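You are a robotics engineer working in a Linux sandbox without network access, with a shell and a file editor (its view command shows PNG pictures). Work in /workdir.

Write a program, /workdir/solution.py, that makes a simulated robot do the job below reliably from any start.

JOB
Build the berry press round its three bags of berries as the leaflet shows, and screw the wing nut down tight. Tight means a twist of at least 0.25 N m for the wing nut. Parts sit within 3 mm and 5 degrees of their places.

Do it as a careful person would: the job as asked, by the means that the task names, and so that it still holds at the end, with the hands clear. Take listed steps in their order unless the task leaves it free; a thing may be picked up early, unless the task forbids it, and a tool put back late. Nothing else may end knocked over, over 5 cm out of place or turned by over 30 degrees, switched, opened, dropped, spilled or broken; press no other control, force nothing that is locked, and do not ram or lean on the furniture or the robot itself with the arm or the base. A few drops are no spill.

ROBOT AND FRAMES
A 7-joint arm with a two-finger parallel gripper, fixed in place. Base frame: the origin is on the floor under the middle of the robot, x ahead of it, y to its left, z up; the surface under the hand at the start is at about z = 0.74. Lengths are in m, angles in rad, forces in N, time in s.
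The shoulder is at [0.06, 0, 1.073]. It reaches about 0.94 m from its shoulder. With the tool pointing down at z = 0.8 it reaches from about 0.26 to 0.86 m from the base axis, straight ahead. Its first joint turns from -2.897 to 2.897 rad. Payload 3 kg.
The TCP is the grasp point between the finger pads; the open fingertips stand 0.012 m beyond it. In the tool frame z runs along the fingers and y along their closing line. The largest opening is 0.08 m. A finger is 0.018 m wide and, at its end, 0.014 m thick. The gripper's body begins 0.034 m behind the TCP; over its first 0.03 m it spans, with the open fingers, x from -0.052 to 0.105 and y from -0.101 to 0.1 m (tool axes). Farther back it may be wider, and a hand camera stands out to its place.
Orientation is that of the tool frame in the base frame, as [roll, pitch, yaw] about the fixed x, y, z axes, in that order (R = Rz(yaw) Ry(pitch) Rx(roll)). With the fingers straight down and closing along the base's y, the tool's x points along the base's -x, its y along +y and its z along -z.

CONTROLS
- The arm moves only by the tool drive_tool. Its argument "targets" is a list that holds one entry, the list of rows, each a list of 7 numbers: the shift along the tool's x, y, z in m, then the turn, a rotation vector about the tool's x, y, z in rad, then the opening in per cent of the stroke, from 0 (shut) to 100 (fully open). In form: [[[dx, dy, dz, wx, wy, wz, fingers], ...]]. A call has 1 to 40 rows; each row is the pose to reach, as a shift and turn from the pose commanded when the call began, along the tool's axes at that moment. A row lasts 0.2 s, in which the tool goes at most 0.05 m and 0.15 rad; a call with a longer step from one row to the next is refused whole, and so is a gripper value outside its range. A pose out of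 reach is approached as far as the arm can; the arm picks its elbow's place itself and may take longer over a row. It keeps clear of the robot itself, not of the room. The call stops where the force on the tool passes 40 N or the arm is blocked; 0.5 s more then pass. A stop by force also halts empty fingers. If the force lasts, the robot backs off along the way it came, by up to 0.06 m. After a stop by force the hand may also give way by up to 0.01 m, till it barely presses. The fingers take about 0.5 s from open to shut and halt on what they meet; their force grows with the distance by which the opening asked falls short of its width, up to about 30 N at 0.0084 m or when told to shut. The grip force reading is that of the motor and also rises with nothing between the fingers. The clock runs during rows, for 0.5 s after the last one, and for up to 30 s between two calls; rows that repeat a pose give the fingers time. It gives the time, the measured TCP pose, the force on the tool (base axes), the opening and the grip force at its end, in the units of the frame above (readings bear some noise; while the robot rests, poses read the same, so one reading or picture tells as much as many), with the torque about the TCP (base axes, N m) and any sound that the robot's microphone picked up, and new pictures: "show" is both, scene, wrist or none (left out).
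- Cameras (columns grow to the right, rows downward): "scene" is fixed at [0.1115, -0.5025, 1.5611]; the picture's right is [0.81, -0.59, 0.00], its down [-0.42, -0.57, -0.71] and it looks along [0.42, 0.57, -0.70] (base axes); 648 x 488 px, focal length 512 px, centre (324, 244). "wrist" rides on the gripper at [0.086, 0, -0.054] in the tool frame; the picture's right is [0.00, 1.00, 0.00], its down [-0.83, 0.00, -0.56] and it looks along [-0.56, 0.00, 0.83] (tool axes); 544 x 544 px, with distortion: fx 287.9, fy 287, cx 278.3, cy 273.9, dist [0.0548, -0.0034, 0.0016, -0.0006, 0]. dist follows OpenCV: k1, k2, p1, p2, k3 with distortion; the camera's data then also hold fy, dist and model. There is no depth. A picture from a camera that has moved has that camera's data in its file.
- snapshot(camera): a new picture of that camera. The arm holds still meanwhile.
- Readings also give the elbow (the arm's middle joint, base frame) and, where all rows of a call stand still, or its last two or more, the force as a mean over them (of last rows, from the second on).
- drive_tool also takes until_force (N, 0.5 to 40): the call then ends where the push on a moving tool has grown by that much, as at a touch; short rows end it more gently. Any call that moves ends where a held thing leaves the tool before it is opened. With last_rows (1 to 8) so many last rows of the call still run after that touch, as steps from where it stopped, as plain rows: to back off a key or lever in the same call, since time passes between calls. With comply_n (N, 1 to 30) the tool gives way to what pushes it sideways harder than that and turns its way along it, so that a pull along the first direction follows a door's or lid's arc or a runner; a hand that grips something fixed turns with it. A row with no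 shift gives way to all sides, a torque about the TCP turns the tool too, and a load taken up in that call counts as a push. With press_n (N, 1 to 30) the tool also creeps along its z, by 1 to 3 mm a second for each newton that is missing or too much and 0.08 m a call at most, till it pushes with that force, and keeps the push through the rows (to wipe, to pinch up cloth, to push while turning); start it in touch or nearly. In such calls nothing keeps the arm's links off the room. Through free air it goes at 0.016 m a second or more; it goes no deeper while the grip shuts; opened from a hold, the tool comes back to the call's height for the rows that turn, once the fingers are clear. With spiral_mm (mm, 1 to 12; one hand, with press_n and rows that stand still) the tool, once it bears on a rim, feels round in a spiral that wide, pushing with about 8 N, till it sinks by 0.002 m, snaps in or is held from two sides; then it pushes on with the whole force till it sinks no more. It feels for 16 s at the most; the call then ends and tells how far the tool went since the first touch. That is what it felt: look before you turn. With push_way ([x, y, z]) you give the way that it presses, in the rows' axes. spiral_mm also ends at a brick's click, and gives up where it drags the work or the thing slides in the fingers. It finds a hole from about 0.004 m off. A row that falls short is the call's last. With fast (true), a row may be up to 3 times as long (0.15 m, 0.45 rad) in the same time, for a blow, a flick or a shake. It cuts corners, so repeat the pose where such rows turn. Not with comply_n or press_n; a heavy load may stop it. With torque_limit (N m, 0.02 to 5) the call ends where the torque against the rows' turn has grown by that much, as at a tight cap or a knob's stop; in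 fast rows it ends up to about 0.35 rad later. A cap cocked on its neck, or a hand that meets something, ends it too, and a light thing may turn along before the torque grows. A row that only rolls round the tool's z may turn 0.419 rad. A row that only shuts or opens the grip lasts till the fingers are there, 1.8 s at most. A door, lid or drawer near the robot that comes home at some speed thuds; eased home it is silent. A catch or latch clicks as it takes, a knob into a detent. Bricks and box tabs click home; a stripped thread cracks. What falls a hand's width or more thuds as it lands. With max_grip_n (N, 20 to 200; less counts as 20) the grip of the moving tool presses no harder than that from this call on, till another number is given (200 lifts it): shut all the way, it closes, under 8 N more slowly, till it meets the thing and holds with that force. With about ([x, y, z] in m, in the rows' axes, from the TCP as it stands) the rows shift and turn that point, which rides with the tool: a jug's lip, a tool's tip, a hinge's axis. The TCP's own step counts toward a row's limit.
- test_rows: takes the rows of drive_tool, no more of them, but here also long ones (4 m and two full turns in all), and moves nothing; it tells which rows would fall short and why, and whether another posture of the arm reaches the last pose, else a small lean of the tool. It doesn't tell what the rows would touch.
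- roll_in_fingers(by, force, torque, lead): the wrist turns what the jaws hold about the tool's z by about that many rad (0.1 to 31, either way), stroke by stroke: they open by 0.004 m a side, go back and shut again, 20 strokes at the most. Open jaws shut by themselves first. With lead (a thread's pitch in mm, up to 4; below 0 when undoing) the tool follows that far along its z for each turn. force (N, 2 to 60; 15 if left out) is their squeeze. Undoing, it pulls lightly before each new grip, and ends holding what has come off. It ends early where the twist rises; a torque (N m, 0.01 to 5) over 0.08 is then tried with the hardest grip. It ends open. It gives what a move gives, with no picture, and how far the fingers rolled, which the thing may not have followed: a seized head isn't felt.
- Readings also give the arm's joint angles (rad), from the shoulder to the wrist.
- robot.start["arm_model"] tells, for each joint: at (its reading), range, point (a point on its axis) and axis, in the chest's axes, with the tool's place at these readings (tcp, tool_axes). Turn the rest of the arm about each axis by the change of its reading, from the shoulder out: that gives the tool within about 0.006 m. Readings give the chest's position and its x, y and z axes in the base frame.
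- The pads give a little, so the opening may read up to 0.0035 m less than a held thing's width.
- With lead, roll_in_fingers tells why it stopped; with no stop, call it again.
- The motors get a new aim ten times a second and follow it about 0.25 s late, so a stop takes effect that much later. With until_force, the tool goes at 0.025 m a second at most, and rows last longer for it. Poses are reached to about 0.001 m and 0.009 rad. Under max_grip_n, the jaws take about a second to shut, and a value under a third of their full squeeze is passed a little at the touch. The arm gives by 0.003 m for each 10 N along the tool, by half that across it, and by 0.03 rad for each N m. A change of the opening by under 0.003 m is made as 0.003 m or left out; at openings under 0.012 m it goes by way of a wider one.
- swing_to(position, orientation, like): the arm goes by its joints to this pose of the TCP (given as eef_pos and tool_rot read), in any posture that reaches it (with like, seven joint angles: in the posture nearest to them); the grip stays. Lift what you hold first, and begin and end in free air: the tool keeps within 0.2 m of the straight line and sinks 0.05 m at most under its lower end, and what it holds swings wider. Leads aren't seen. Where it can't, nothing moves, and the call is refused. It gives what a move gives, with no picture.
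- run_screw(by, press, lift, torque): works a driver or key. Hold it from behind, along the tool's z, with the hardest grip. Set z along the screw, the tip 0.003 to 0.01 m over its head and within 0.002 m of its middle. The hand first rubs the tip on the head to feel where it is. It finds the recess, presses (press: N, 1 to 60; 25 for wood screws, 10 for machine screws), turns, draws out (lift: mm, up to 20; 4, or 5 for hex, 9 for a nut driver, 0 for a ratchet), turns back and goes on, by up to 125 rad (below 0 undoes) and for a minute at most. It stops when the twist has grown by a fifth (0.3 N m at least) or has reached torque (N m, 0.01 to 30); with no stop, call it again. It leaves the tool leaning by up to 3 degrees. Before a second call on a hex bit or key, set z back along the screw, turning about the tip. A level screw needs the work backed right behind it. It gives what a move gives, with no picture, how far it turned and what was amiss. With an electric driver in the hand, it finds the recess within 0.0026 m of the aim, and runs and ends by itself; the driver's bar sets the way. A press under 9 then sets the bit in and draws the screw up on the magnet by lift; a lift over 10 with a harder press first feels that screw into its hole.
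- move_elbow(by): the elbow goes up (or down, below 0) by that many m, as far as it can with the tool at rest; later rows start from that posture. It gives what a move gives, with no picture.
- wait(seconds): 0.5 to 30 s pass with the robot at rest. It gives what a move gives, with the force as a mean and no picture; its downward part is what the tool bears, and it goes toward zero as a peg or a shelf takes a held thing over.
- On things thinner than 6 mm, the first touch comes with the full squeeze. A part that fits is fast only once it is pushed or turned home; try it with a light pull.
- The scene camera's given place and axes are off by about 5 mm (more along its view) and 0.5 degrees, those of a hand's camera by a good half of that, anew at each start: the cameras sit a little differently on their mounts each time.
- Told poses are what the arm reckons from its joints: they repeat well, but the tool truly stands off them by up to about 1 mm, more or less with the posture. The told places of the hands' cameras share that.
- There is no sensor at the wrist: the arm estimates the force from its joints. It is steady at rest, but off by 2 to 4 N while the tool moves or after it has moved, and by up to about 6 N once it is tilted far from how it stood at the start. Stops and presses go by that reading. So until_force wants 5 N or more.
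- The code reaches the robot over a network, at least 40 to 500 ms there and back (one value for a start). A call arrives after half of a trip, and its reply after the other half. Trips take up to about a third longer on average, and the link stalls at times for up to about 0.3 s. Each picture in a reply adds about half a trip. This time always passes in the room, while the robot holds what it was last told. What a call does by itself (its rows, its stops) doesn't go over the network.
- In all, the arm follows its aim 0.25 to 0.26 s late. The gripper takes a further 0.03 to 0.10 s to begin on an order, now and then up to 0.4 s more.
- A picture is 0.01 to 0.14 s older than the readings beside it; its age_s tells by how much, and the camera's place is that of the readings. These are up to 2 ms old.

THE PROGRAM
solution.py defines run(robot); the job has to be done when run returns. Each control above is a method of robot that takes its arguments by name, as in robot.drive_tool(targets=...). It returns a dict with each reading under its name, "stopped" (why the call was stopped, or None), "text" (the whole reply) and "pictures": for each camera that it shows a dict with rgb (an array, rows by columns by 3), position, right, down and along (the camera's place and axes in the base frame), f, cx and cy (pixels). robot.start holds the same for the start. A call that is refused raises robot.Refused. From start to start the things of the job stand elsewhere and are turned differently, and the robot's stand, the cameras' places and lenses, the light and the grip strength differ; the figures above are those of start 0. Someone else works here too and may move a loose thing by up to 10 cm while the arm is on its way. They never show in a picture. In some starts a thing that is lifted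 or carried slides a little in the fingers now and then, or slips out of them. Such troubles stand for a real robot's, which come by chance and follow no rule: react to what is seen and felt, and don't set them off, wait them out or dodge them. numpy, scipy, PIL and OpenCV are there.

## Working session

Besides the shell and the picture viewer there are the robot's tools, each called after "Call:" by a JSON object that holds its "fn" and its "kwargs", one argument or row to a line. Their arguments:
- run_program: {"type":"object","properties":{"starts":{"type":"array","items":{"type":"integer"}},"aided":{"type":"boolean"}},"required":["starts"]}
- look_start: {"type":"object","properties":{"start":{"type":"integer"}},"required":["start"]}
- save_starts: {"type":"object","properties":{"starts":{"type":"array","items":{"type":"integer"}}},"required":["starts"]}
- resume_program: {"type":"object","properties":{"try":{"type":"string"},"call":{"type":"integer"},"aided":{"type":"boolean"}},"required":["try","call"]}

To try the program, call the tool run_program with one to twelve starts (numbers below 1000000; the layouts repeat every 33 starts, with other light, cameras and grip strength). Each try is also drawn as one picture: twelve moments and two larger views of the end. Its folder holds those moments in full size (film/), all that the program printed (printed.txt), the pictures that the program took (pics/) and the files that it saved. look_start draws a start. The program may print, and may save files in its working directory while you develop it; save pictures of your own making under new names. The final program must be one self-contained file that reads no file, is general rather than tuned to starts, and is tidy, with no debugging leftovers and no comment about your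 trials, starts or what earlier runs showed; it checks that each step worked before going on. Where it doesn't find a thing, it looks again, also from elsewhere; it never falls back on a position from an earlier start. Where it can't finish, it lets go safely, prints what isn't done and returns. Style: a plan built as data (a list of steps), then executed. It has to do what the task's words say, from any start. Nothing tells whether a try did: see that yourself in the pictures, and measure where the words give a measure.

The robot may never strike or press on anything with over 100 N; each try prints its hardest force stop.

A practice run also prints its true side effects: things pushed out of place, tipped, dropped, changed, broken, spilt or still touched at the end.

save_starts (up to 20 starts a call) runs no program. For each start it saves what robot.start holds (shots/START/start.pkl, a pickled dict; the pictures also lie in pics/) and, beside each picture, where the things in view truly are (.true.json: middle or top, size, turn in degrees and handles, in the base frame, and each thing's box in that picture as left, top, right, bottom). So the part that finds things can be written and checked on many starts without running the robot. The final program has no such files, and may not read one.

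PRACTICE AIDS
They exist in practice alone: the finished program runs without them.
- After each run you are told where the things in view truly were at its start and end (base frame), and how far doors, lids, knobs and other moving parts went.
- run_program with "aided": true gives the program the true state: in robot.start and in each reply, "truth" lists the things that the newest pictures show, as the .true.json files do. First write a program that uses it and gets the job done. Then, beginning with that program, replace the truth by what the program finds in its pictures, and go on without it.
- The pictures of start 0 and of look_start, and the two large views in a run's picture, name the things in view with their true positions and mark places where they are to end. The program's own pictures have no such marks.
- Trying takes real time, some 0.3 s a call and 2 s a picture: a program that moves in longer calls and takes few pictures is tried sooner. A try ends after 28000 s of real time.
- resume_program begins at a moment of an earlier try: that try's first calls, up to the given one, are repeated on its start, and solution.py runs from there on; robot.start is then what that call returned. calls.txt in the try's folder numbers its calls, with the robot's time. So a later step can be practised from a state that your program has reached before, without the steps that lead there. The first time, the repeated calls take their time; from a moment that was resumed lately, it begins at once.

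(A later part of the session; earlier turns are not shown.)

```bash
cd /workdir && cat dev/p3_view.py dev/p4_find.py dev/p5_arm.py
```

```text
# ---------------------------------------------------------------- pictures

PAINTS = {  # by the logarithms of red over green and blue over green
    "red": lambda r, b: (r + b > 0.15) & (b < 0.08),
    "purple": lambda r, b: (r > 0.15) & (b > -0.1),
    "wood": lambda r, b: (r - b > 0.17) & (b < -0.03) & (b > -0.85),
    "brass": lambda r, b: (r < 0.5) & (b < -0.06),
    "iron": lambda r, b: (abs(r) < 0.25) & (abs(b) < 0.2),
    "slate": lambda r, b: r - b < 0.1,
}


def sample(image, uv):
    uv = np.clip(uv, -9, 9999).astype(np.float32)
    flat = uv.reshape(-1, 2)
    flat = np.vstack([flat, np.zeros((512 - len(flat) % 512, 2), np.float32)]).reshape(-1, 512, 2)
    out = cv2.remap(image, flat, None, cv2.INTER_LINEAR).reshape(flat.shape[0] * 512, -1)[:uv.size // 2]
    return out.reshape(uv.shape[:-1] + image.shape[2:])


def edge_field(tone, blur):
    """Per pixel, the doubled angle of the colour gradient, scaled to at most 1 by its strength."""
    tone = cv2.GaussianBlur(tone, (0, 0), blur)
    gx, gy = (cv2.Sobel(tone, cv2.CV_32F, *order, scale=blur / 8) for order in ((1, 0), (0, 1)))
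    xx, yy, xy = (gx * gx).sum(2), (gy * gy).sum(2), (gx * gy).sum(2)
    return np.dstack([xx - yy, 2 * xy]) / (xx + yy + 0.035 ** 2)[..., None]


def doubled(way):
    """What edge_field shows across an edge that runs this way."""
    x, y = way[..., 0], way[..., 1]
    return np.stack([y * y - x * x, -2 * x * y], -1) / (x * x + y * y + 1e-18)[..., None]


class View:
    """One wrist picture, with the pose of the hand that took it."""

    def __init__(self, picture, hand, mount, gap):
        self.rgb, self.hand, self.mount = picture["rgb"], hand, mount
        self.focal = np.array([picture["f"], picture.get("fy", picture["f"])], float)
        self.centre = np.array([picture["cx"], picture["cy"]], float)
        self.dist = picture.get("dist", [0.0] * 5)
        self.tone = np.log(self.rgb.astype(np.float32) + 20)
        self.free = np.zeros(self.rgb.shape[:2], np.float32)
        self.free[4:-4, 4:-4] = 1
        half = gap / 2 / MM
        pad = grid((-9.5, 9.5), (half, half + 14.5), (-6, 12.5))
        link = np.vstack([grid((-10, 10), (half + 1, half + 15), (-3,)), grid((-11, 11), (half + 7, half + 29), (-28, -38))])
        body = grid((-10, 19), (-90, 0, 90), (-34, -45))
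        for part, side in itertools.product((pad, link, body), (1, -1)):
            corners = self.project(carry(hand, part * [MM, side * MM, MM]))
            cv2.fillConvexPoly(self.free, cv2.convexHull(np.clip(corners, -2000, 2000).astype(np.int32)), 0)
        self.sharp, self.soft = (edge_field(self.tone, blur) * self.free[..., None] for blur in (0.9, 2.2))

    @property
    def eye(self):
        return (self.hand @ self.mount)[:3, 3]

    def project(self, points, mount=None):
        camera = self.hand @ (self.mount if mount is None else mount)
        local = (points - camera[:3, 3]) @ camera[:3, :3]
        depth = np.maximum(local[..., 2], 1e-3)
        x, y = np.clip(local[..., 0] / depth, -2, 2), np.clip(local[..., 1] / depth, -2, 2)
        k1, k2, p1, p2, k3 = self.dist
        r = x * x + y * y
        gain = 1 + r * (k1 + r * (k2 + r * k3))
        return np.stack([x * gain + 2 * p1 * x * y + p2 * (r + 2 * x * x),
                         y * gain + 2 * p2 * x * y + p1 * (r + 2 * y * y)], -1) * self.focal + self.centre

    def shows(self, points, things):
        """Which points are in the picture and not behind the hand or one of the things."""
        seen = sample(self.free, self.project(points)) > 0.9
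        for shape, pose in things:
            back = inverse(pose)
            eye, local = carry(back, self.eye), carry(back, points)
            for solid in shape.solids:
                seen &= ~solid.hides(eye, local, 0.3 * MM)
        return seen

    def edges(self, shape, pose, others):
        edges = shape.edges_from(carry(inverse(pose), self.eye))
        return edges[self.shows(carry(pose, edges[:, :3]), [(shape, pose), *others])]

    def painted(self, shape, pose, others):
        """Whether the picture has the shape's colour where the shape would be."""
        if shape.paint is None:
            return True
        spots = carry(pose, shape.spots + 0.2 * MM * UP)
        spots = spots[self.shows(spots, [(shape, pose), *others])]
        if not len(spots):
            return False
        red, green, blue = sample(self.tone, self.project(spots)).T
        glare = np.minimum(red, blue) > math.log(245)
        return np.mean(PAINTS[shape.paint](red - green, blue - green) | glare) >= 0.4

    def trace(self, edges, poses):
        uv = self.project(carry(poses, edges[:, :3]))
        return uv, self.project(carry(poses, edges[:, :3] + 1e-4 * edges[:, 3:])) - uv

    def scores(self, edges, poses, field):
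        uv, way = self.trace(edges, poses)
        return (sample(field, uv) * doubled(way)).sum(-1).sum(-1) / max(len(edges), 1)

    def snap(self, edges, pose, reach):
        """Moves each edge point across its edge to the nearest strong step in colour."""
        uv, way = self.trace(edges, pose)
        way /= np.linalg.norm(way, axis=1)[:, None] + 1e-12
        normal = way[:, ::-1] * [1, -1]
        offsets = span(reach + 1.5, 0.5)
        across = uv[:, None] + offsets[None, :, None] * normal[:, None]
        profile = sum(sample(self.tone, across + k * way[:, None]) for k in (-1.2, 0, 1.2)) / 3
        slope = np.linalg.norm(profile[:, 4:] + profile[:, 3:-1] - profile[:, 1:-3] - profile[:, :-4], axis=2) / 3
        offsets = offsets[3:-3]
        before, here, after = slope[:, :-2], slope[:, 1:-1], slope[:, 2:]
        merit = np.where((here > before) & (here >= after), np.sqrt(here) * np.exp(-0.5 * (offsets / reach) ** 2), 0)
        pick = np.arange(len(uv)), merit.argmax(1)
        bend = np.minimum(before[pick] - 2 * here[pick] + after[pick], -1e-9)
        offset = offsets[pick[1]] + 0.25 * np.clip((before[pick] - after[pick]) / bend, -2, 2)
        weight = np.clip((here[pick] - 0.02) / 0.06, 0, 1) * (merit[pick] > 0)
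        return uv + offset[:, None] * normal, normal, weight


def descend(misfit, weight, start, sigma, slack):
    """Robust least squares with a prior: the parameters are near 0, by sigma."""
    values = start.copy()
    for _ in range(3):
        error = misfit(values)
        slopes = np.column_stack([(misfit(values + 1e-5 * unit) - error) / 1e-5 for unit in np.eye(len(values))])
        for _ in range(4):
            trust = weight / (1 + (error / slack) ** 2)
            change = -np.linalg.solve(slopes.T @ (slopes * trust[:, None]) + np.diag(sigma ** -2.0),
                                      slopes.T @ (error * trust) + values * sigma ** -2.0)
            values, error = values + change, error + slopes @ change
        if np.abs(change).max() < 1e-3:
            break
    return values


def refine(views, shape, pose, others, sigma, pivot=None, start=None, reaches=(3.0, 2.0, 1.5)):
    """Fits the shape to the pictures; it may move by about sigma along and round the pivot's axes."""
    pivot = frame(pose[:3, 3]) if pivot is None else pivot
    local = inverse(pivot) @ pose
    values = np.zeros(6) if start is None else start
    for reach in reaches:
        now = pivot @ step_of(values) @ local
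        seen = [(view, view.edges(shape, now, others)) for view in views]
        if min(len(edges) for _, edges in seen) < 12:
            return pose, 0.0
        found, normal, weight = map(np.concatenate, zip(*(view.snap(edges, now, reach) for view, edges in seen)))

        def misfit(six):
            moved = pivot @ step_of(six) @ local
            return ((np.vstack([view.project(carry(moved, edges[:, :3])) for view, edges in seen]) - found) * normal).sum(1)

        values = descend(misfit, weight, values, np.array(sigma), reach / 3)
    pose = pivot @ step_of(values) @ local
    return pose, float(np.mean([view.scores(edges, pose, view.sharp) for view, edges in seen]))


# ---------------------------------------------------------------- finding parts

RESTING = (0.01, 0.01, 1e-5, 1e-5, 1e-5, 0.1)
ROUGHLY_RESTING = (0.01, 0.01, 0.004, 0.004, 0.004, 0.1)
ANYHOW = (0.01, 0.01, 0.01, 0.1, 0.1, 0.1)
UNROLLED = (0.01, 0.01, 0.01, 1e-5, 0.1, 0.1)
SHIFTS = grid(span(7 * MM, MM), span(7 * MM, MM), span(8 * MM, 2 * MM), [0], [0], span(1.5 * DEG, 1.5 * DEG))


def sweep(view, shape, z, around, half, count):
    """The likeliest poses of the shape standing at height z, from its top outline alone."""
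    level = z + shape.top[:, 2].mean()
    size = float(np.abs(shape.top[:, :2]).max()) * 1.1
    pitch = max(0.7 * MM, (view.eye[2] - level) / view.focal[0], (half + size) / 260, size / 60)
    axis = span(half + size, pitch)
    places = np.dstack([*np.meshgrid(axis + around[0], axis + around[1]), np.full((len(axis), len(axis)), level)])
    uv = view.project(places)
    field = edge_field(sample(view.tone, uv), 1.0) * (sample(view.free, uv) > 0.99)[..., None]
    yaws = np.arange(0, shape.period, min(1.8 * pitch / size, 7.5 * DEG)) if shape.angular else [0.0]
    reach = round(1.45 * size / pitch)
    maps = []
    for yaw in yaws:
        top = turned(shape.top, [yaw])
        kernel = np.zeros((2 * reach + 1, 2 * reach + 1, 2), np.float32)
        cells = np.round(top[:, :2] / pitch).astype(int) + reach
        np.add.at(kernel, (cells[:, 1], cells[:, 0]), doubled(top[:, 3:5]) / len(top))
        maps.append(sum(cv2.filter2D(field[..., k], -1, kernel[..., k], borderType=cv2.BORDER_CONSTANT) for k in (0, 1)))
    best, which = np.max(maps, 0), np.argmax(maps, 0)
    peaks = (best == cv2.dilate(best, np.ones((7, 7)))) & (best > 0.12) & (np.abs(places[..., :2] - around[:2]).max(-1) < half)
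    cells = np.argwhere(peaks)[np.argsort(-best[peaks])][:count]
    return [upright(*places[i, j, :2], z, yaws[which[i, j]]) for i, j in cells]


def spout_scores(view, pan, others):
    """How well the ribs and the spout fit for each of the turns that leave the sockets alike."""
    poses = [pan @ upright(yaw=angle) for angle in SOCKETS]
    return np.array([view.scores(PAN_MARKS[view.shows(carry(pose, PAN_MARKS[:, :3]), [(PAN, pose), *others])], pose, view.sharp)
                     for pose in poses])


def sightings(view, shape, z, around, half, others, count=6, sigma=RESTING):
    """Scores and poses of what looks like the shape standing at height z, the best first."""
    likely = [pose for pose in sweep(view, shape, z, around, half, 12 * count)
              if clearance(carry(pose, shape.hull[::4]), others) > -6 * MM and view.painted(shape, pose, others)]
    if shape.angular:
        likely.sort(key=lambda pose: -view.scores(view.edges(shape, pose, []), pose, view.soft + view.sharp))
    found = []
    for pose in likely[:count]:
        if shape.period and not shape.angular:
            poses = pose @ step_of(np.outer(np.arange(0, shape.period, 1.5 * DEG), [0, 0, 0, 0, 0, 1]))
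            pose = poses[np.argmax(view.scores(shape.edges, poses, view.sharp + view.soft))]
        pose, score = refine([view], shape, pose, others, sigma)
        if shape is PAN:
            pose, score = track(view, shape, pose, others, SHIFTS, sigma)
            pose, score = refine([view], shape, pose @ upright(yaw=SOCKETS[np.argmax(spout_scores(view, pose, others))]), others, sigma)
        if view.painted(shape, pose, others):
            in_sight = view.shows(carry(pose, shape.top[:, :3]), others).mean()
            found.append((score * min(1.0, in_sight / 0.6), pose))
    return sorted(found, key=lambda sighting: -sighting[0])


def track(view, shape, pose, others, offsets, sigma, pivot=None):
    """Fits a shape that is near the given pose, beginning from the best of a set of offsets."""
    pivot = frame(pose[:3, 3]) if pivot is None else pivot
    edges = view.edges(shape, pose, others)
    if len(edges) < 12:
        return pose, 0.0
    edges = edges[::max(1, len(edges) // 110)]
    scores = view.scores(edges, pivot @ step_of(offsets) @ inverse(pivot) @ pose, view.soft + view.sharp)
    cost = 0.02 * np.linalg.norm(offsets / np.array(sigma), axis=1)
    fits = [refine([view], shape, pose, others, sigma, pivot, start) for start in (np.zeros(6), offsets[np.argmax(scores - cost)])]
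    return fits[1] if fits[1][1] > fits[0][1] + 0.03 else fits[0]


def calibrate(views, poses, mount):
    """The camera's true seat on the hand and the pan's pose, from views of the pan with a fit each."""
    guess = at_height(upright(*np.mean([pose[:3, 3] for pose in poses], 0), yaw_of(poses[-1])), TABLE)
    sigma = np.array([2 * MM] * 3 + [0.003] * 3 + [0.02, 0.02, 1e-6, 0.1])
    values = np.zeros(10)
    for reach in (2.0, 2.0, 1.5, 1.5):
        edges = [view.edges(PAN, pose, []) for view, pose in zip(views, poses)]
        snapped = [view.snap(seen, pose, reach) for view, seen, pose in zip(views, edges, poses)]

        def misfit(x):
            seat, pan = mount @ step_of(x[:6]), guess @ upright(*x[6:])
            return np.concatenate([((view.project(carry(pan, seen[:, :3]), seat) - found) * normal).sum(1)
                                   for view, seen, (found, normal, _) in zip(views, edges, snapped)])

        for slack in (4.0, reach / 3):
            values = descend(misfit, np.concatenate([weight for *_, weight in snapped]) / 4, values, sigma, slack)
        poses = [guess @ upright(*values[6:])] * len(views)
        for view in views:
            view.mount = mount @ step_of(values[:6])
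    return views[0].mount, poses[0]


def triangulate(views, shape, pose, others):
    """Fits a shape, as sighted in the last view, to all views: at any height and a little tilted."""
    middle = carry(pose, shape.top[:, :3].mean(0))
    ray = (views[-1].eye - middle) / np.linalg.norm(views[-1].eye - middle)
    poses = np.array([shifted(pose, ray * nearer) for nearer in span(24 * MM, MM)])
    scores = sum(view.scores(view.edges(shape, pose, others), poses, view.soft + view.sharp) for view in views)
    pose = poses[np.argmax(scores)]
    pivot = frame(carry(pose, shape.top[:, :3].mean(0)))
    return refine(views, shape, pose, others, ANYHOW, pivot, reaches=(4.0, 3.0, 2.0, 1.5))[::-1]


def anneal(views, shape, pose, others):
    """Fits a stave that may lie at any slant, by drawing poses ever closer to the best ones so far; it seldom lies rolled."""
    draw, spread = np.random.default_rng(0), np.array([10 * MM, 8 * MM, 12 * MM, 0.25, 0.25, 0.08])
    local = frame(-shape.top[:, :3].mean(0))
    pivot, best = pose @ inverse(local), np.zeros((1, 6))
    fields = [edge_field(view.tone, 5.0) * view.free[..., None] + view.soft for view in views]
    for share in (1.0, 0.6, 0.4, 0.3, 0.2, 0.14, 0.1, 0.06, 0.04):
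        offsets = best[draw.integers(len(best), size=2000)] + share * spread * draw.normal(size=(2000, 6))
        edges = [view.edges(shape, pivot @ step_of(best[0]) @ local, others)[::2] for view in views]
        scores = sum(view.scores(seen, pivot @ step_of(offsets) @ local, field if share > 0.15 else view.soft)
                     for view, seen, field in zip(views, edges, fields) if len(seen))
        best = offsets[np.argsort(-scores)[:40]]
    fits = []
    for start in (pivot, pivot @ step_of(best[0])):
        level = start @ step_of([0, 0, 0, -math.atan2(start[2, 1], start[2, 2]), 0, 0])
        fits += [refine(views, shape, at @ local, others, sigma, at)[::-1] for at, sigma in ((start, ANYHOW), (level, UNROLLED))]
    return max(fits, key=lambda fit: fit[0] - 0.2 * abs(fit[1][2, 1]) + 0.1 * lies_there(views, shape, fit[1], others))


def lies_there(views, shape, pose, others):
    """Whether a stave can lie in this pose, and has its colour and both its ends in the pictures."""
    if tilt_of(pose) > 50 * DEG or carry(pose, shape.hull)[:, 2].min() < TABLE - 3 * MM:
        return False
    ends = [shape.top[shape.top[:, 0] * side > 56 * MM] for side in (1, -1)]
    return (not any(overlap((shape, pose), other, 3 * MM) for other in others)
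            and sum(view.painted(shape, pose, others) for view in views) >= 2
            and all(max(view.scores(end, pose, view.sharp + view.soft) for view in views) > 0.3 for end in ends))


def swung_to_foot(view, pose):
    """Swings a held stave about the pads until its near face ends at the first step in colour down that face."""
    side = math.copysign(17 * MM, carry(inverse(pose), view.eye)[0])
    swings = span(4 * DEG, 0.1 * DEG)
    poses = view.hand @ step_of(np.outer(swings, [0, 0, 0, 0, 1, 0])) @ inverse(view.hand) @ pose
    uv = view.project(carry(poses, grid([side], span(3 * MM, MM), [2.5 * MM])))
    if uv[0, 0, 1] < uv[-1, 0, 1]:
        poses, uv = poses[::-1], uv[::-1]
    steps = np.linalg.norm(sample(view.tone, uv + [0, 1.5]) - sample(view.tone, uv - [0, 1.5]), axis=2).mean(1)
    first = np.argmax(steps > 0.12)
    return poses[first + np.argmax(steps[first:first + 12])] if first else pose


# ---------------------------------------------------------------- the arm

FULLY_OPEN = 0.08
SHOULDER = np.array([0.06, 0.0, 1.073])
SHORTEST_STRETCH, LONGEST_STRETCH = 0.26, 0.708
EASY_STRETCH = 0.69
SINKING = 0.016     # per row: slow enough for an unforeseen touch to be harmless
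TWIST_RANGE = (-104 * DEG, 186 * DEG)
HAND_BODY = np.vstack([grid(span(18, 9), span(100, 6.25), (-34,)), grid((-18, 18), span(100, 10), (-45, -57, -70)),
                       grid((-52, -40, -28), (-16, -8, 0, 8, 16), (-45, -63, -82)), grid((75, 90, 105), (-13, 0, 13), (-52,)),
                       *(grid((x,), (-8, 0, 8), (z,)) for x, z in ((30, -86), (40, -83), (50, -79), (60, -75), (70, -71)))]) * MM
WRIST = np.vstack([circle(58, -z, 32)[:, :3] for z in (100, 112, *range(125, 301, 25))])


class Trouble(Exception):
    """Something did not go as planned; the step may be tried again."""


def hand_points(opening):
    half = opening / 2 / MM
    finger = np.vstack([grid((-9, 0, 9), (half, half + 7, half + 14), (12, 3, -6)),
                        grid((-10, 0, 10), (half + 6, half + 13, half + 20), (-18,)), grid((-11, 11), (half + 26,), (-28,))])
    return np.vstack([finger * MM, finger * [MM, -MM, MM], HAND_BODY])


def bearing(hand):
    return math.atan2(hand[1, 3] - SHOULDER[1], hand[0, 3] - SHOULDER[0])


def tilt_and_yaw(hand):
    """Splits the hand's orientation; the yaw is unwrapped into the range of the last joint."""
    back = -hand[:3, 2]
    axis = np.cross(UP, back)
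    tilt = axis / (np.linalg.norm(axis) + 1e-12) * math.atan2(np.linalg.norm(axis), back[2])
    yaw = yaw_of(spin(-tilt) @ hand[:3, :3] @ spin([0, math.pi, 0]))
    middle = bearing(hand) + sum(TWIST_RANGE) / 2
    return tilt, middle + wrapped(yaw - middle)


def twist(hand):
    """The turn of the hand against its bearing from the shoulder."""
    return tilt_and_yaw(hand)[1] - bearing(hand)


def stretch(hand):
    """How far the wrist's centre is from the shoulder."""
    along = hand[:3, 2]
    way = SHOULDER - (hand[:3, 3] - 0.207 * along)
    return math.hypot(np.linalg.norm(way - (way @ along) * along) - 0.088, way @ along)


def wrist_room(hand, things):
    """How far the wrist and the end of the forearm, which is taken as a row of balls, stay from the things."""
    along = hand[:3, 2]
    bend = hand[:3, 3] - 0.207 * along
    side = unit(np.cross(along, SHOULDER - bend))
    centre = bend + 0.088 * np.cross(side, along)
    balls = centre + grid(span(0.06, 0.03), (0.0, 0.05, 0.1, 0.15)) @ [side, unit(SHOULDER + 0.2 * UP - centre)]
    return min(clearance(carry(hand, WRIST), things), clearance(balls, things) - 0.05)


def reachable(hand):
    return SHORTEST_STRETCH < stretch(hand) < LONGEST_STRETCH and TWIST_RANGE[0] < twist(hand) < TWIST_RANGE[1]


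def between(start, end, share):
    (tilt0, yaw0), (tilt1, yaw1) = tilt_and_yaw(start), tilt_and_yaw(end)
    level = hand_at(start[:3, 3] + share * (end[:3, 3] - start[:3, 3]), yaw0 + share * (yaw1 - yaw0))
    return frame(level[:3, 3], spin(tilt0 + share * (tilt1 - tilt0)) @ level[:3, :3])


def angle_between(one, other):
    return float(Rotation.from_matrix(one[:3, :3].T @ other[:3, :3]).magnitude())


class Arm:
    def __init__(self, robot):
        self.robot, self.reading = robot, robot.start
        self.aim = self.pose
        self.opening = FULLY_OPEN
        picture = robot.start["pictures"]["wrist"]
        axes = Rotation.from_matrix(np.column_stack([picture[key] for key in ("right", "down", "along")])).as_matrix()
        self.mount = inverse(self.pose) @ frame(picture["position"], axes)

    @property
    def pose(self):
        return frame(self.reading["eef_pos"], Rotation.from_euler("xyz", self.reading["tool_rot"]).as_matrix())

    @property
    def gap(self):
        return self.reading["finger_gap"]

    def drive(self, poses, **options):
        """Sends poses as rows; tells why the arm stopped short, or None."""
        for first in range(0, len(poses), 40):
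            batch = poses[first:first + 40]
            steps = [inverse(self.aim) @ pose for pose in batch]
            rows = [[*map(float, step[:3, 3]), *map(float, Rotation.from_matrix(step[:3, :3]).as_rotvec()),
                     100 * self.opening / FULLY_OPEN] for step in steps]
            try:
                self.reading = self.robot.drive_tool(targets=[rows], **options)
            except self.robot.Refused as refusal:
                raise Trouble(f"a move was refused: {refusal}") from None
            if self.reading["stopped"]:
                self.aim = self.pose
                return self.reading["stopped"]
            self.aim = at_height(batch[-1], self.pose[2, 3]) if "press_n" in options else batch[-1]
        return None

    def settle(self):
        """In free air the hand is where it was told to be: corrects the reckoning of that aim."""
        strayed = np.linalg.norm(self.pose[:3, 3] - self.aim[:3, 3]) > 2 * MM or angle_between(self.pose, self.aim) > 0.025
        self.aim = between(self.aim, self.pose, 1.0 if strayed else 0.25)

    def move(self, *targets, step=0.045, rest=1, **options):
        """Goes along straight lines through the targets."""
        poses, start = [], self.aim
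        for target in targets:
            (tilt0, yaw0), (tilt1, yaw1) = tilt_and_yaw(start), tilt_and_yaw(target)
            count = math.ceil(max(np.linalg.norm(target[:3, 3] - start[:3, 3]) / step, (start[2, 3] - target[2, 3]) / SINKING,
                                  (np.linalg.norm(tilt1 - tilt0) + abs(yaw1 - yaw0)) / 0.14, 1))
            poses += [between(start, target, (k + 1) / count) for k in range(count)] + [target] * rest
            start = target
        return self.drive(poses, **options)

    def shift(self, by, **options):
        return self.move(shifted(self.aim, by), **options)

    def feel(self, by, force=9.0):
        """Shifts slowly and stops at a touch."""
        start = self.aim
        if self.shift(by, step=2.5 * MM, rest=0, until_force=force):
            self.aim = shifted(start, by * ((self.pose[:3, 3] - start[:3, 3]) @ by) / (by @ by))

    def roll(self, angle, step=0.3, **options):
        count = max(1, math.ceil(abs(angle) / step))
        return self.drive([self.aim @ upright(yaw=angle * (k + 1) / count) for k in range(count)], **options)

    def jaws(self, opening):
        self.opening = min(opening, FULLY_OPEN)
        self.drive([self.aim] * 2)

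    def centre(self, point, target):
        """Brings a point that rides with the hand over the target; a small hop frees the joints from sticking."""
        for _ in range(3):
            error = (target - carry(self.pose, point)) * [1, 1, 0]
            if np.linalg.norm(error) < 0.5 * MM:
                return
            self.move(shifted(self.aim, error + 4 * MM * UP), shifted(self.aim, error), rest=1)

    def contorted(self):
        """Whether the upper arm has rolled so far that the elbow would swing out sideways."""
        return abs(self.reading["joint angles"][2]) > 0.9

    def unwind(self, hand):
        """Swings to the pose with the elbow up."""
        try:
            self.reading = self.robot.swing_to(position=hand[:3, 3].tolist(),
                                               orientation=Rotation.from_matrix(hand[:3, :3]).as_euler("xyz").tolist(),
                                               like=[bearing(hand), 0.2, 0.0, 1.8, 0.0, 1.1, -twist(hand)])
        except self.robot.Refused:
            return
        self.aim = self.pose

    def look(self):
        return View(self.robot.snapshot(camera="wrist")["pictures"]["wrist"], self.pose, self.mount, self.gap)
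```

```bash
cd /workdir && dev/mk.sh final && python -m pyflakes solution.py; python -c "import ast;ast.parse(open('solution.py').read())"; wc solution.py; cat dev/mk.sh; cat tmp/stress.py; cat dev/dbg.py; ls runs | tail -30; df -h /workdir | tail -1; nproc
```

```text
 1756 11615 90513 solution.py
#!/bin/sh
cd /workdir; cat dev/p[1-9]_*.py > final.py
if [ "$1" = final ]; then cp final.py solution.py; else cat final.py dev/dbg.py > solution.py; fi
python -c "import solution" && python -m pyflakes final.py 2>/dev/null; rm -rf __pycache__
_DROP=(dict(bag=0.2,stave=0.25),4); _STOP="put the hoop"


# ======== development only
import pickle as _pk, traceback as _tb, time as _tm
_RESUME=None
_STOP=None
_ALL=[]; _LOG=[]; _N=[0]; _JOB=[None]
def _xy(p): return '(%.1f %.1f %.1f y%.1f t%.1f)'%(*(p[:3,3]*1000),yaw_of(p)/DEG,math.acos(min(1,abs(p[2,2])))/DEG)
def _log(*a):
    j=_JOB[0]; _LOG.append('[%d %.0fs] '%(_N[0],j.arm.reading['clock'] if j else 0)+' '.join(str(x) for x in a))
class _Rob:
    def __init__(s,r): s.r=r; s.start=r.start; s.Refused=r.Refused
    def __getattr__(s,k):
        f=getattr(s.r,k)
        def g(**kw):
            o=f(**kw); _N[0]+=1
            snd=[l for l in o['text'].split('\n') if 'sound' in l or 'hear' in l]
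            if o['stopped'] or snd or k not in('drive_tool','snapshot'): _log('  stop',{a:b for a,b in kw.items() if a!='targets'},o.get('eef_pos'),'F',o.get('wrist_force'),'T',o.get('wrist_torque'),'gap',o.get('finger_gap'),(o['stopped'] or '')[:220].replace('the force on the tool changed by as much as was asked','touch'),snd or '')
            s.truth=o.get('truth')
            if k!='snapshot':
                a=_JOB[0].arm.aim if _JOB[0] else None; r=kw.get('targets',[[[0]*7]])[0]
                _ALL.append('%d %.1f %s n%d last%s %s -> %s rpy%s F%s T%s gap %.4f J%s %s'%(_N[0],o['clock'],k,len(r),np.round(np.array(r[-1])*[1000,1000,1000,1/DEG,1/DEG,1/DEG,1],1).tolist(),{a:b for a,b in kw.items() if a!='targets'},np.round(np.array(o['eef_pos'])*1000,1).tolist(),np.round([wrapped(o['tool_rot'][0]-math.pi)/DEG,o['tool_rot'][1]/DEG,wrapped(o['tool_rot'][2]-math.pi)/DEG],1).tolist(),o['wrist_force'],o['wrist_torque'],o['finger_gap'],np.round(o['joint angles'],2).tolist(),(o['stopped'] or '')[:60]+(' SHORT' if 'out of reach' in o['text'] else '')))
            return o
        return g
_V=[]
_X=FALLEN+(LAID_OUT,TOPPLED,LAID_BLOCK,LAID_NUT,*ON_SIDE,ON_WINGS,*AWKWARD)
def _nm(p): return p.shape.name+(str(_X.index(p)) if p in _X else '')
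_look=Arm.look
def _look2(s):
    v=_look(s); j=_JOB[0]; v.n=_N[0]
    T=lambda L:[(_nm(t.part),t.pose.copy()) for t in L]
    _V.append(dict(n=_N[0],hand=v.hand,mount=v.mount,gap=s.gap,pan=j.pan,table=TABLE,trays=list(j.trays),more=dict(holders=[(s.name,p) for s,p in j.holders],leads=list(j.leads)),loose=T(j.loose),built=T(j.built),held=T([j.held] if j.held else []),truth=s.robot.truth))
    return v
Arm.look=_look2
_track=track
def track(view,shape,pose,others,offsets,sigma,pivot=None):
    p,s=_track(view,shape,pose,others,offsets,sigma,pivot)
    pv=frame(pose[:3,3]) if pivot is None else pivot; d=inverse(pv)@p@inverse(pose)@pv
    _log('  track',shape.name,'held' if pivot is not None else '','%.2f'%s,'n',len(view.edges(shape,p,others)),np.round(d[:3,3]*1000,1),np.round(Rotation.from_matrix(d[:3,:3]).as_rotvec()/DEG,1))
    return p,s
def _wrap(name,after):
    f=getattr(Job,name)
    def g(s,*a,**k):
        r=f(s,*a,**k); after(s,r,*a); return r
    setattr(Job,name,g)
_wrap('take_stock',lambda s,r,*a:_log('stock',r,'pan',_xy(s.pan),'trays',[_xy(t) for t in s.trays],[_nm(t.part)+'(%.0f %.0f %.0f)'%tuple(t.pose[:3,3]*1000) for t in s.loose]))
_tri=triangulate
def triangulate(views,shape,pose,others):
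    s,p=_tri(views,shape,pose,others); _log('  tri',shape.name,'%.2f'%s,_xy(p)); return s,p
_wrap('close_look',lambda s,r,t,h:_log('  close',r,t.part.shape.name,_xy(t.pose),'hand',_xy(s.arm.pose)))
_ann=anneal
def anneal(views,shape,pose,others):
    s,p=_ann(views,shape,pose,others); _log('  anneal','%.2f'%s,_xy(pose),'->',_xy(p)); return s,p
_wrap('ring_score',lambda s,r,b:_log('  ring %.2f'%r,_xy(b)))
_wrap('look_down_on',lambda s,r,t:_log('  down',r,_nm(t.part),_xy(t.pose)))
_wrap('set_down',lambda s,r:_log('stood',_xy(s.loose[-1].pose) if s.loose else _xy(s.leads[0])))
_wrap('grasp',lambda s,r,t,h:_log('  took',_nm(t.part),_xy(h),'gap %.1f'%(s.arm.gap/MM)))
_wrap('tip_over',lambda s,r,t,g:_log('tipped',_nm(t.part),_xy(t.pose)))
_wrap('slide_tray',lambda s,r,t,d:_log('slide',_xy(t),d))
_wrap('find_tray',lambda s,r,t:_log('tray',_xy(r)))
_wrap('find_pan',lambda s,r:_log('!find_pan',_xy(s.pan)))
_wrap('tap_home',lambda s,r,t:_log('tap',r,_xy(t)))
_wrap('holds_twist',lambda s,r:_log('twist',r,s.arm.reading['wrist_torque']))
_wrap('insert',lambda s,r,*a:_log('  in',_xy(inverse(s.pan@r)@s.arm.pose@s.held.pose),'F',s.arm.reading['wrist_force']))
_wrap('watch_held',lambda s,r,v:_log('  held',_xy(s.held.pose)))
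_co=carry_out
_print=print
_EV=[]
def print(*a): _log('!!',*a); _EV.append(_LOG[-1][:170])
def carry_out(job,name,action,args):
    _JOB[0]=job; _log('STEP',name); r=_co(job,name,action,args)
    if action is Job.calibrate: _log('mount',np.round(job.arm.mount[:3,3]*1000,1),'pan',_xy(job.pan))
    return r
_DROP=None    # (chance per carry by name, most drops)
_HEIGHT=lambda r:r.uniform(0.06,0.135) if r.random()<0.9 else r.uniform(0.135,0.2)
_drive=Arm.drive; _D=dict(rng=None,thing=None,left=None,count=0)
def _drive2(s,poses,**o):
    j=_JOB[0]
    if _DROP and j and j.held and not o and s.opening==0.0:
        if _D['rng'] is None: _D['rng']=np.random.default_rng(int(abs(j.pan[0,3])*1e7))
        r=_D['rng']
        if _D['thing'] is not j.held:
            _D['thing']=j.held; _D['left']=None
            if j.held.part in PARTS and _D['count']<_DROP[1] and s.pose[2,3]<0.875 and r.random()<_DROP[0].get(j.held.part.shape.name,0):
                _D['left']=_HEIGHT(r)
        if _D['left'] is not None:
            at=s.aim
            for k,p in enumerate(poses):
                d=np.linalg.norm(p[:3,3]-at[:3,3])
                if d>=_D['left']:
                    _drive(s,list(poses[:k])+[between(at,p,_D['left']/d)]); _D['left']=None; _D['count']+=1
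                    s.opening=j.held.part.width+0.005; _drive(s,[s.aim]*2); s.jaws(0.0)
                    print('DROP',j.held.part.shape.name,'up %.0f aside %.0f'%((s.pose[2,3]-(j.taken_from@inverse(j.held.pose))[2,3])/MM,apart(s.pose@j.held.pose,j.taken_from)/MM))
                    return _drive(s,poses[k:]) if s.gap>j.held.part.width-5*MM else 'dropped'
                _D['left']-=d; at=p
    return _drive(s,poses,**o)
Arm.drive=_drive2
_run=run
def run(robot):
    t=_tm.process_time()
    try:
        rob=_Rob(robot)
        if _RESUME:
            st,step,call=_pk.loads(_RESUME); _N[0]=call
            rob.start={**rob.wait(seconds=0.5),'pictures':rob.snapshot(camera='wrist')['pictures']}
            while not PLAN[0][0].startswith(step): PLAN.pop(0)
            init=Job.__init__
            def init2(j,r):
                init(j,r); P={_nm(p):p for p in PARTS+_X}; T=lambda L:[Thing(P[n],p) for n,p in L]
                j.arm.mount,j.pan,_,j.trays,j.loose,j.built=st['mount'] if 'mount' in st else j.arm.mount@st['delta'],st['pan'],st['table'],st['trays'],T(st['loose']),T(st['built'])
                j.held=(T(st['held'])+[None])[0]; j.arm.opening=0.0 if j.held else j.arm.gap
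                m=st.get('more',{}); j.leads=m.get('leads',[m['dropped_at']] if m.get('dropped_at') is not None else []); j.holders=[(SLOT,p) for p in m.get('slots',[])]+[({'slot':SLOT,'pedestal':PEDESTAL}[n],p) for n,p in m.get('holders',[])]
            Job.__init__=init2
        while _STOP and any(p[0].startswith(_STOP) for p in PLAN): PLAN.pop()
        _run(rob)
    except Exception: _EV.append(_tb.format_exc()[-700:]); _log(_tb.format_exc())
    open('all.txt','w').write('\n'.join(_ALL)+'\n'); open('log.txt','w').write('\n'.join(_LOG)+'\n'); _pk.dump(_V,open('views.pkl','wb'))
    _print('\n'.join(_EV[-6:])); _print('cpu %.0f'%(_tm.process_time()-t))
051_start146
051_start147
051_start148
052_start145
053_start145
054_start146
055_start1
055_start10
055_start11
055_start12
055_start2
055_start3
055_start4
055_start5
055_start6
055_start7
055_start8
055_start9
056_start11
056_start12
056_start13
056_start14
056_start15
056_start16
056_start17
056_start18
056_start19
056_start20
056_start3
056_start5
/dev/vda        252G  8.5G   73G  11% /
2
python3.13: No module named pyflakes
```

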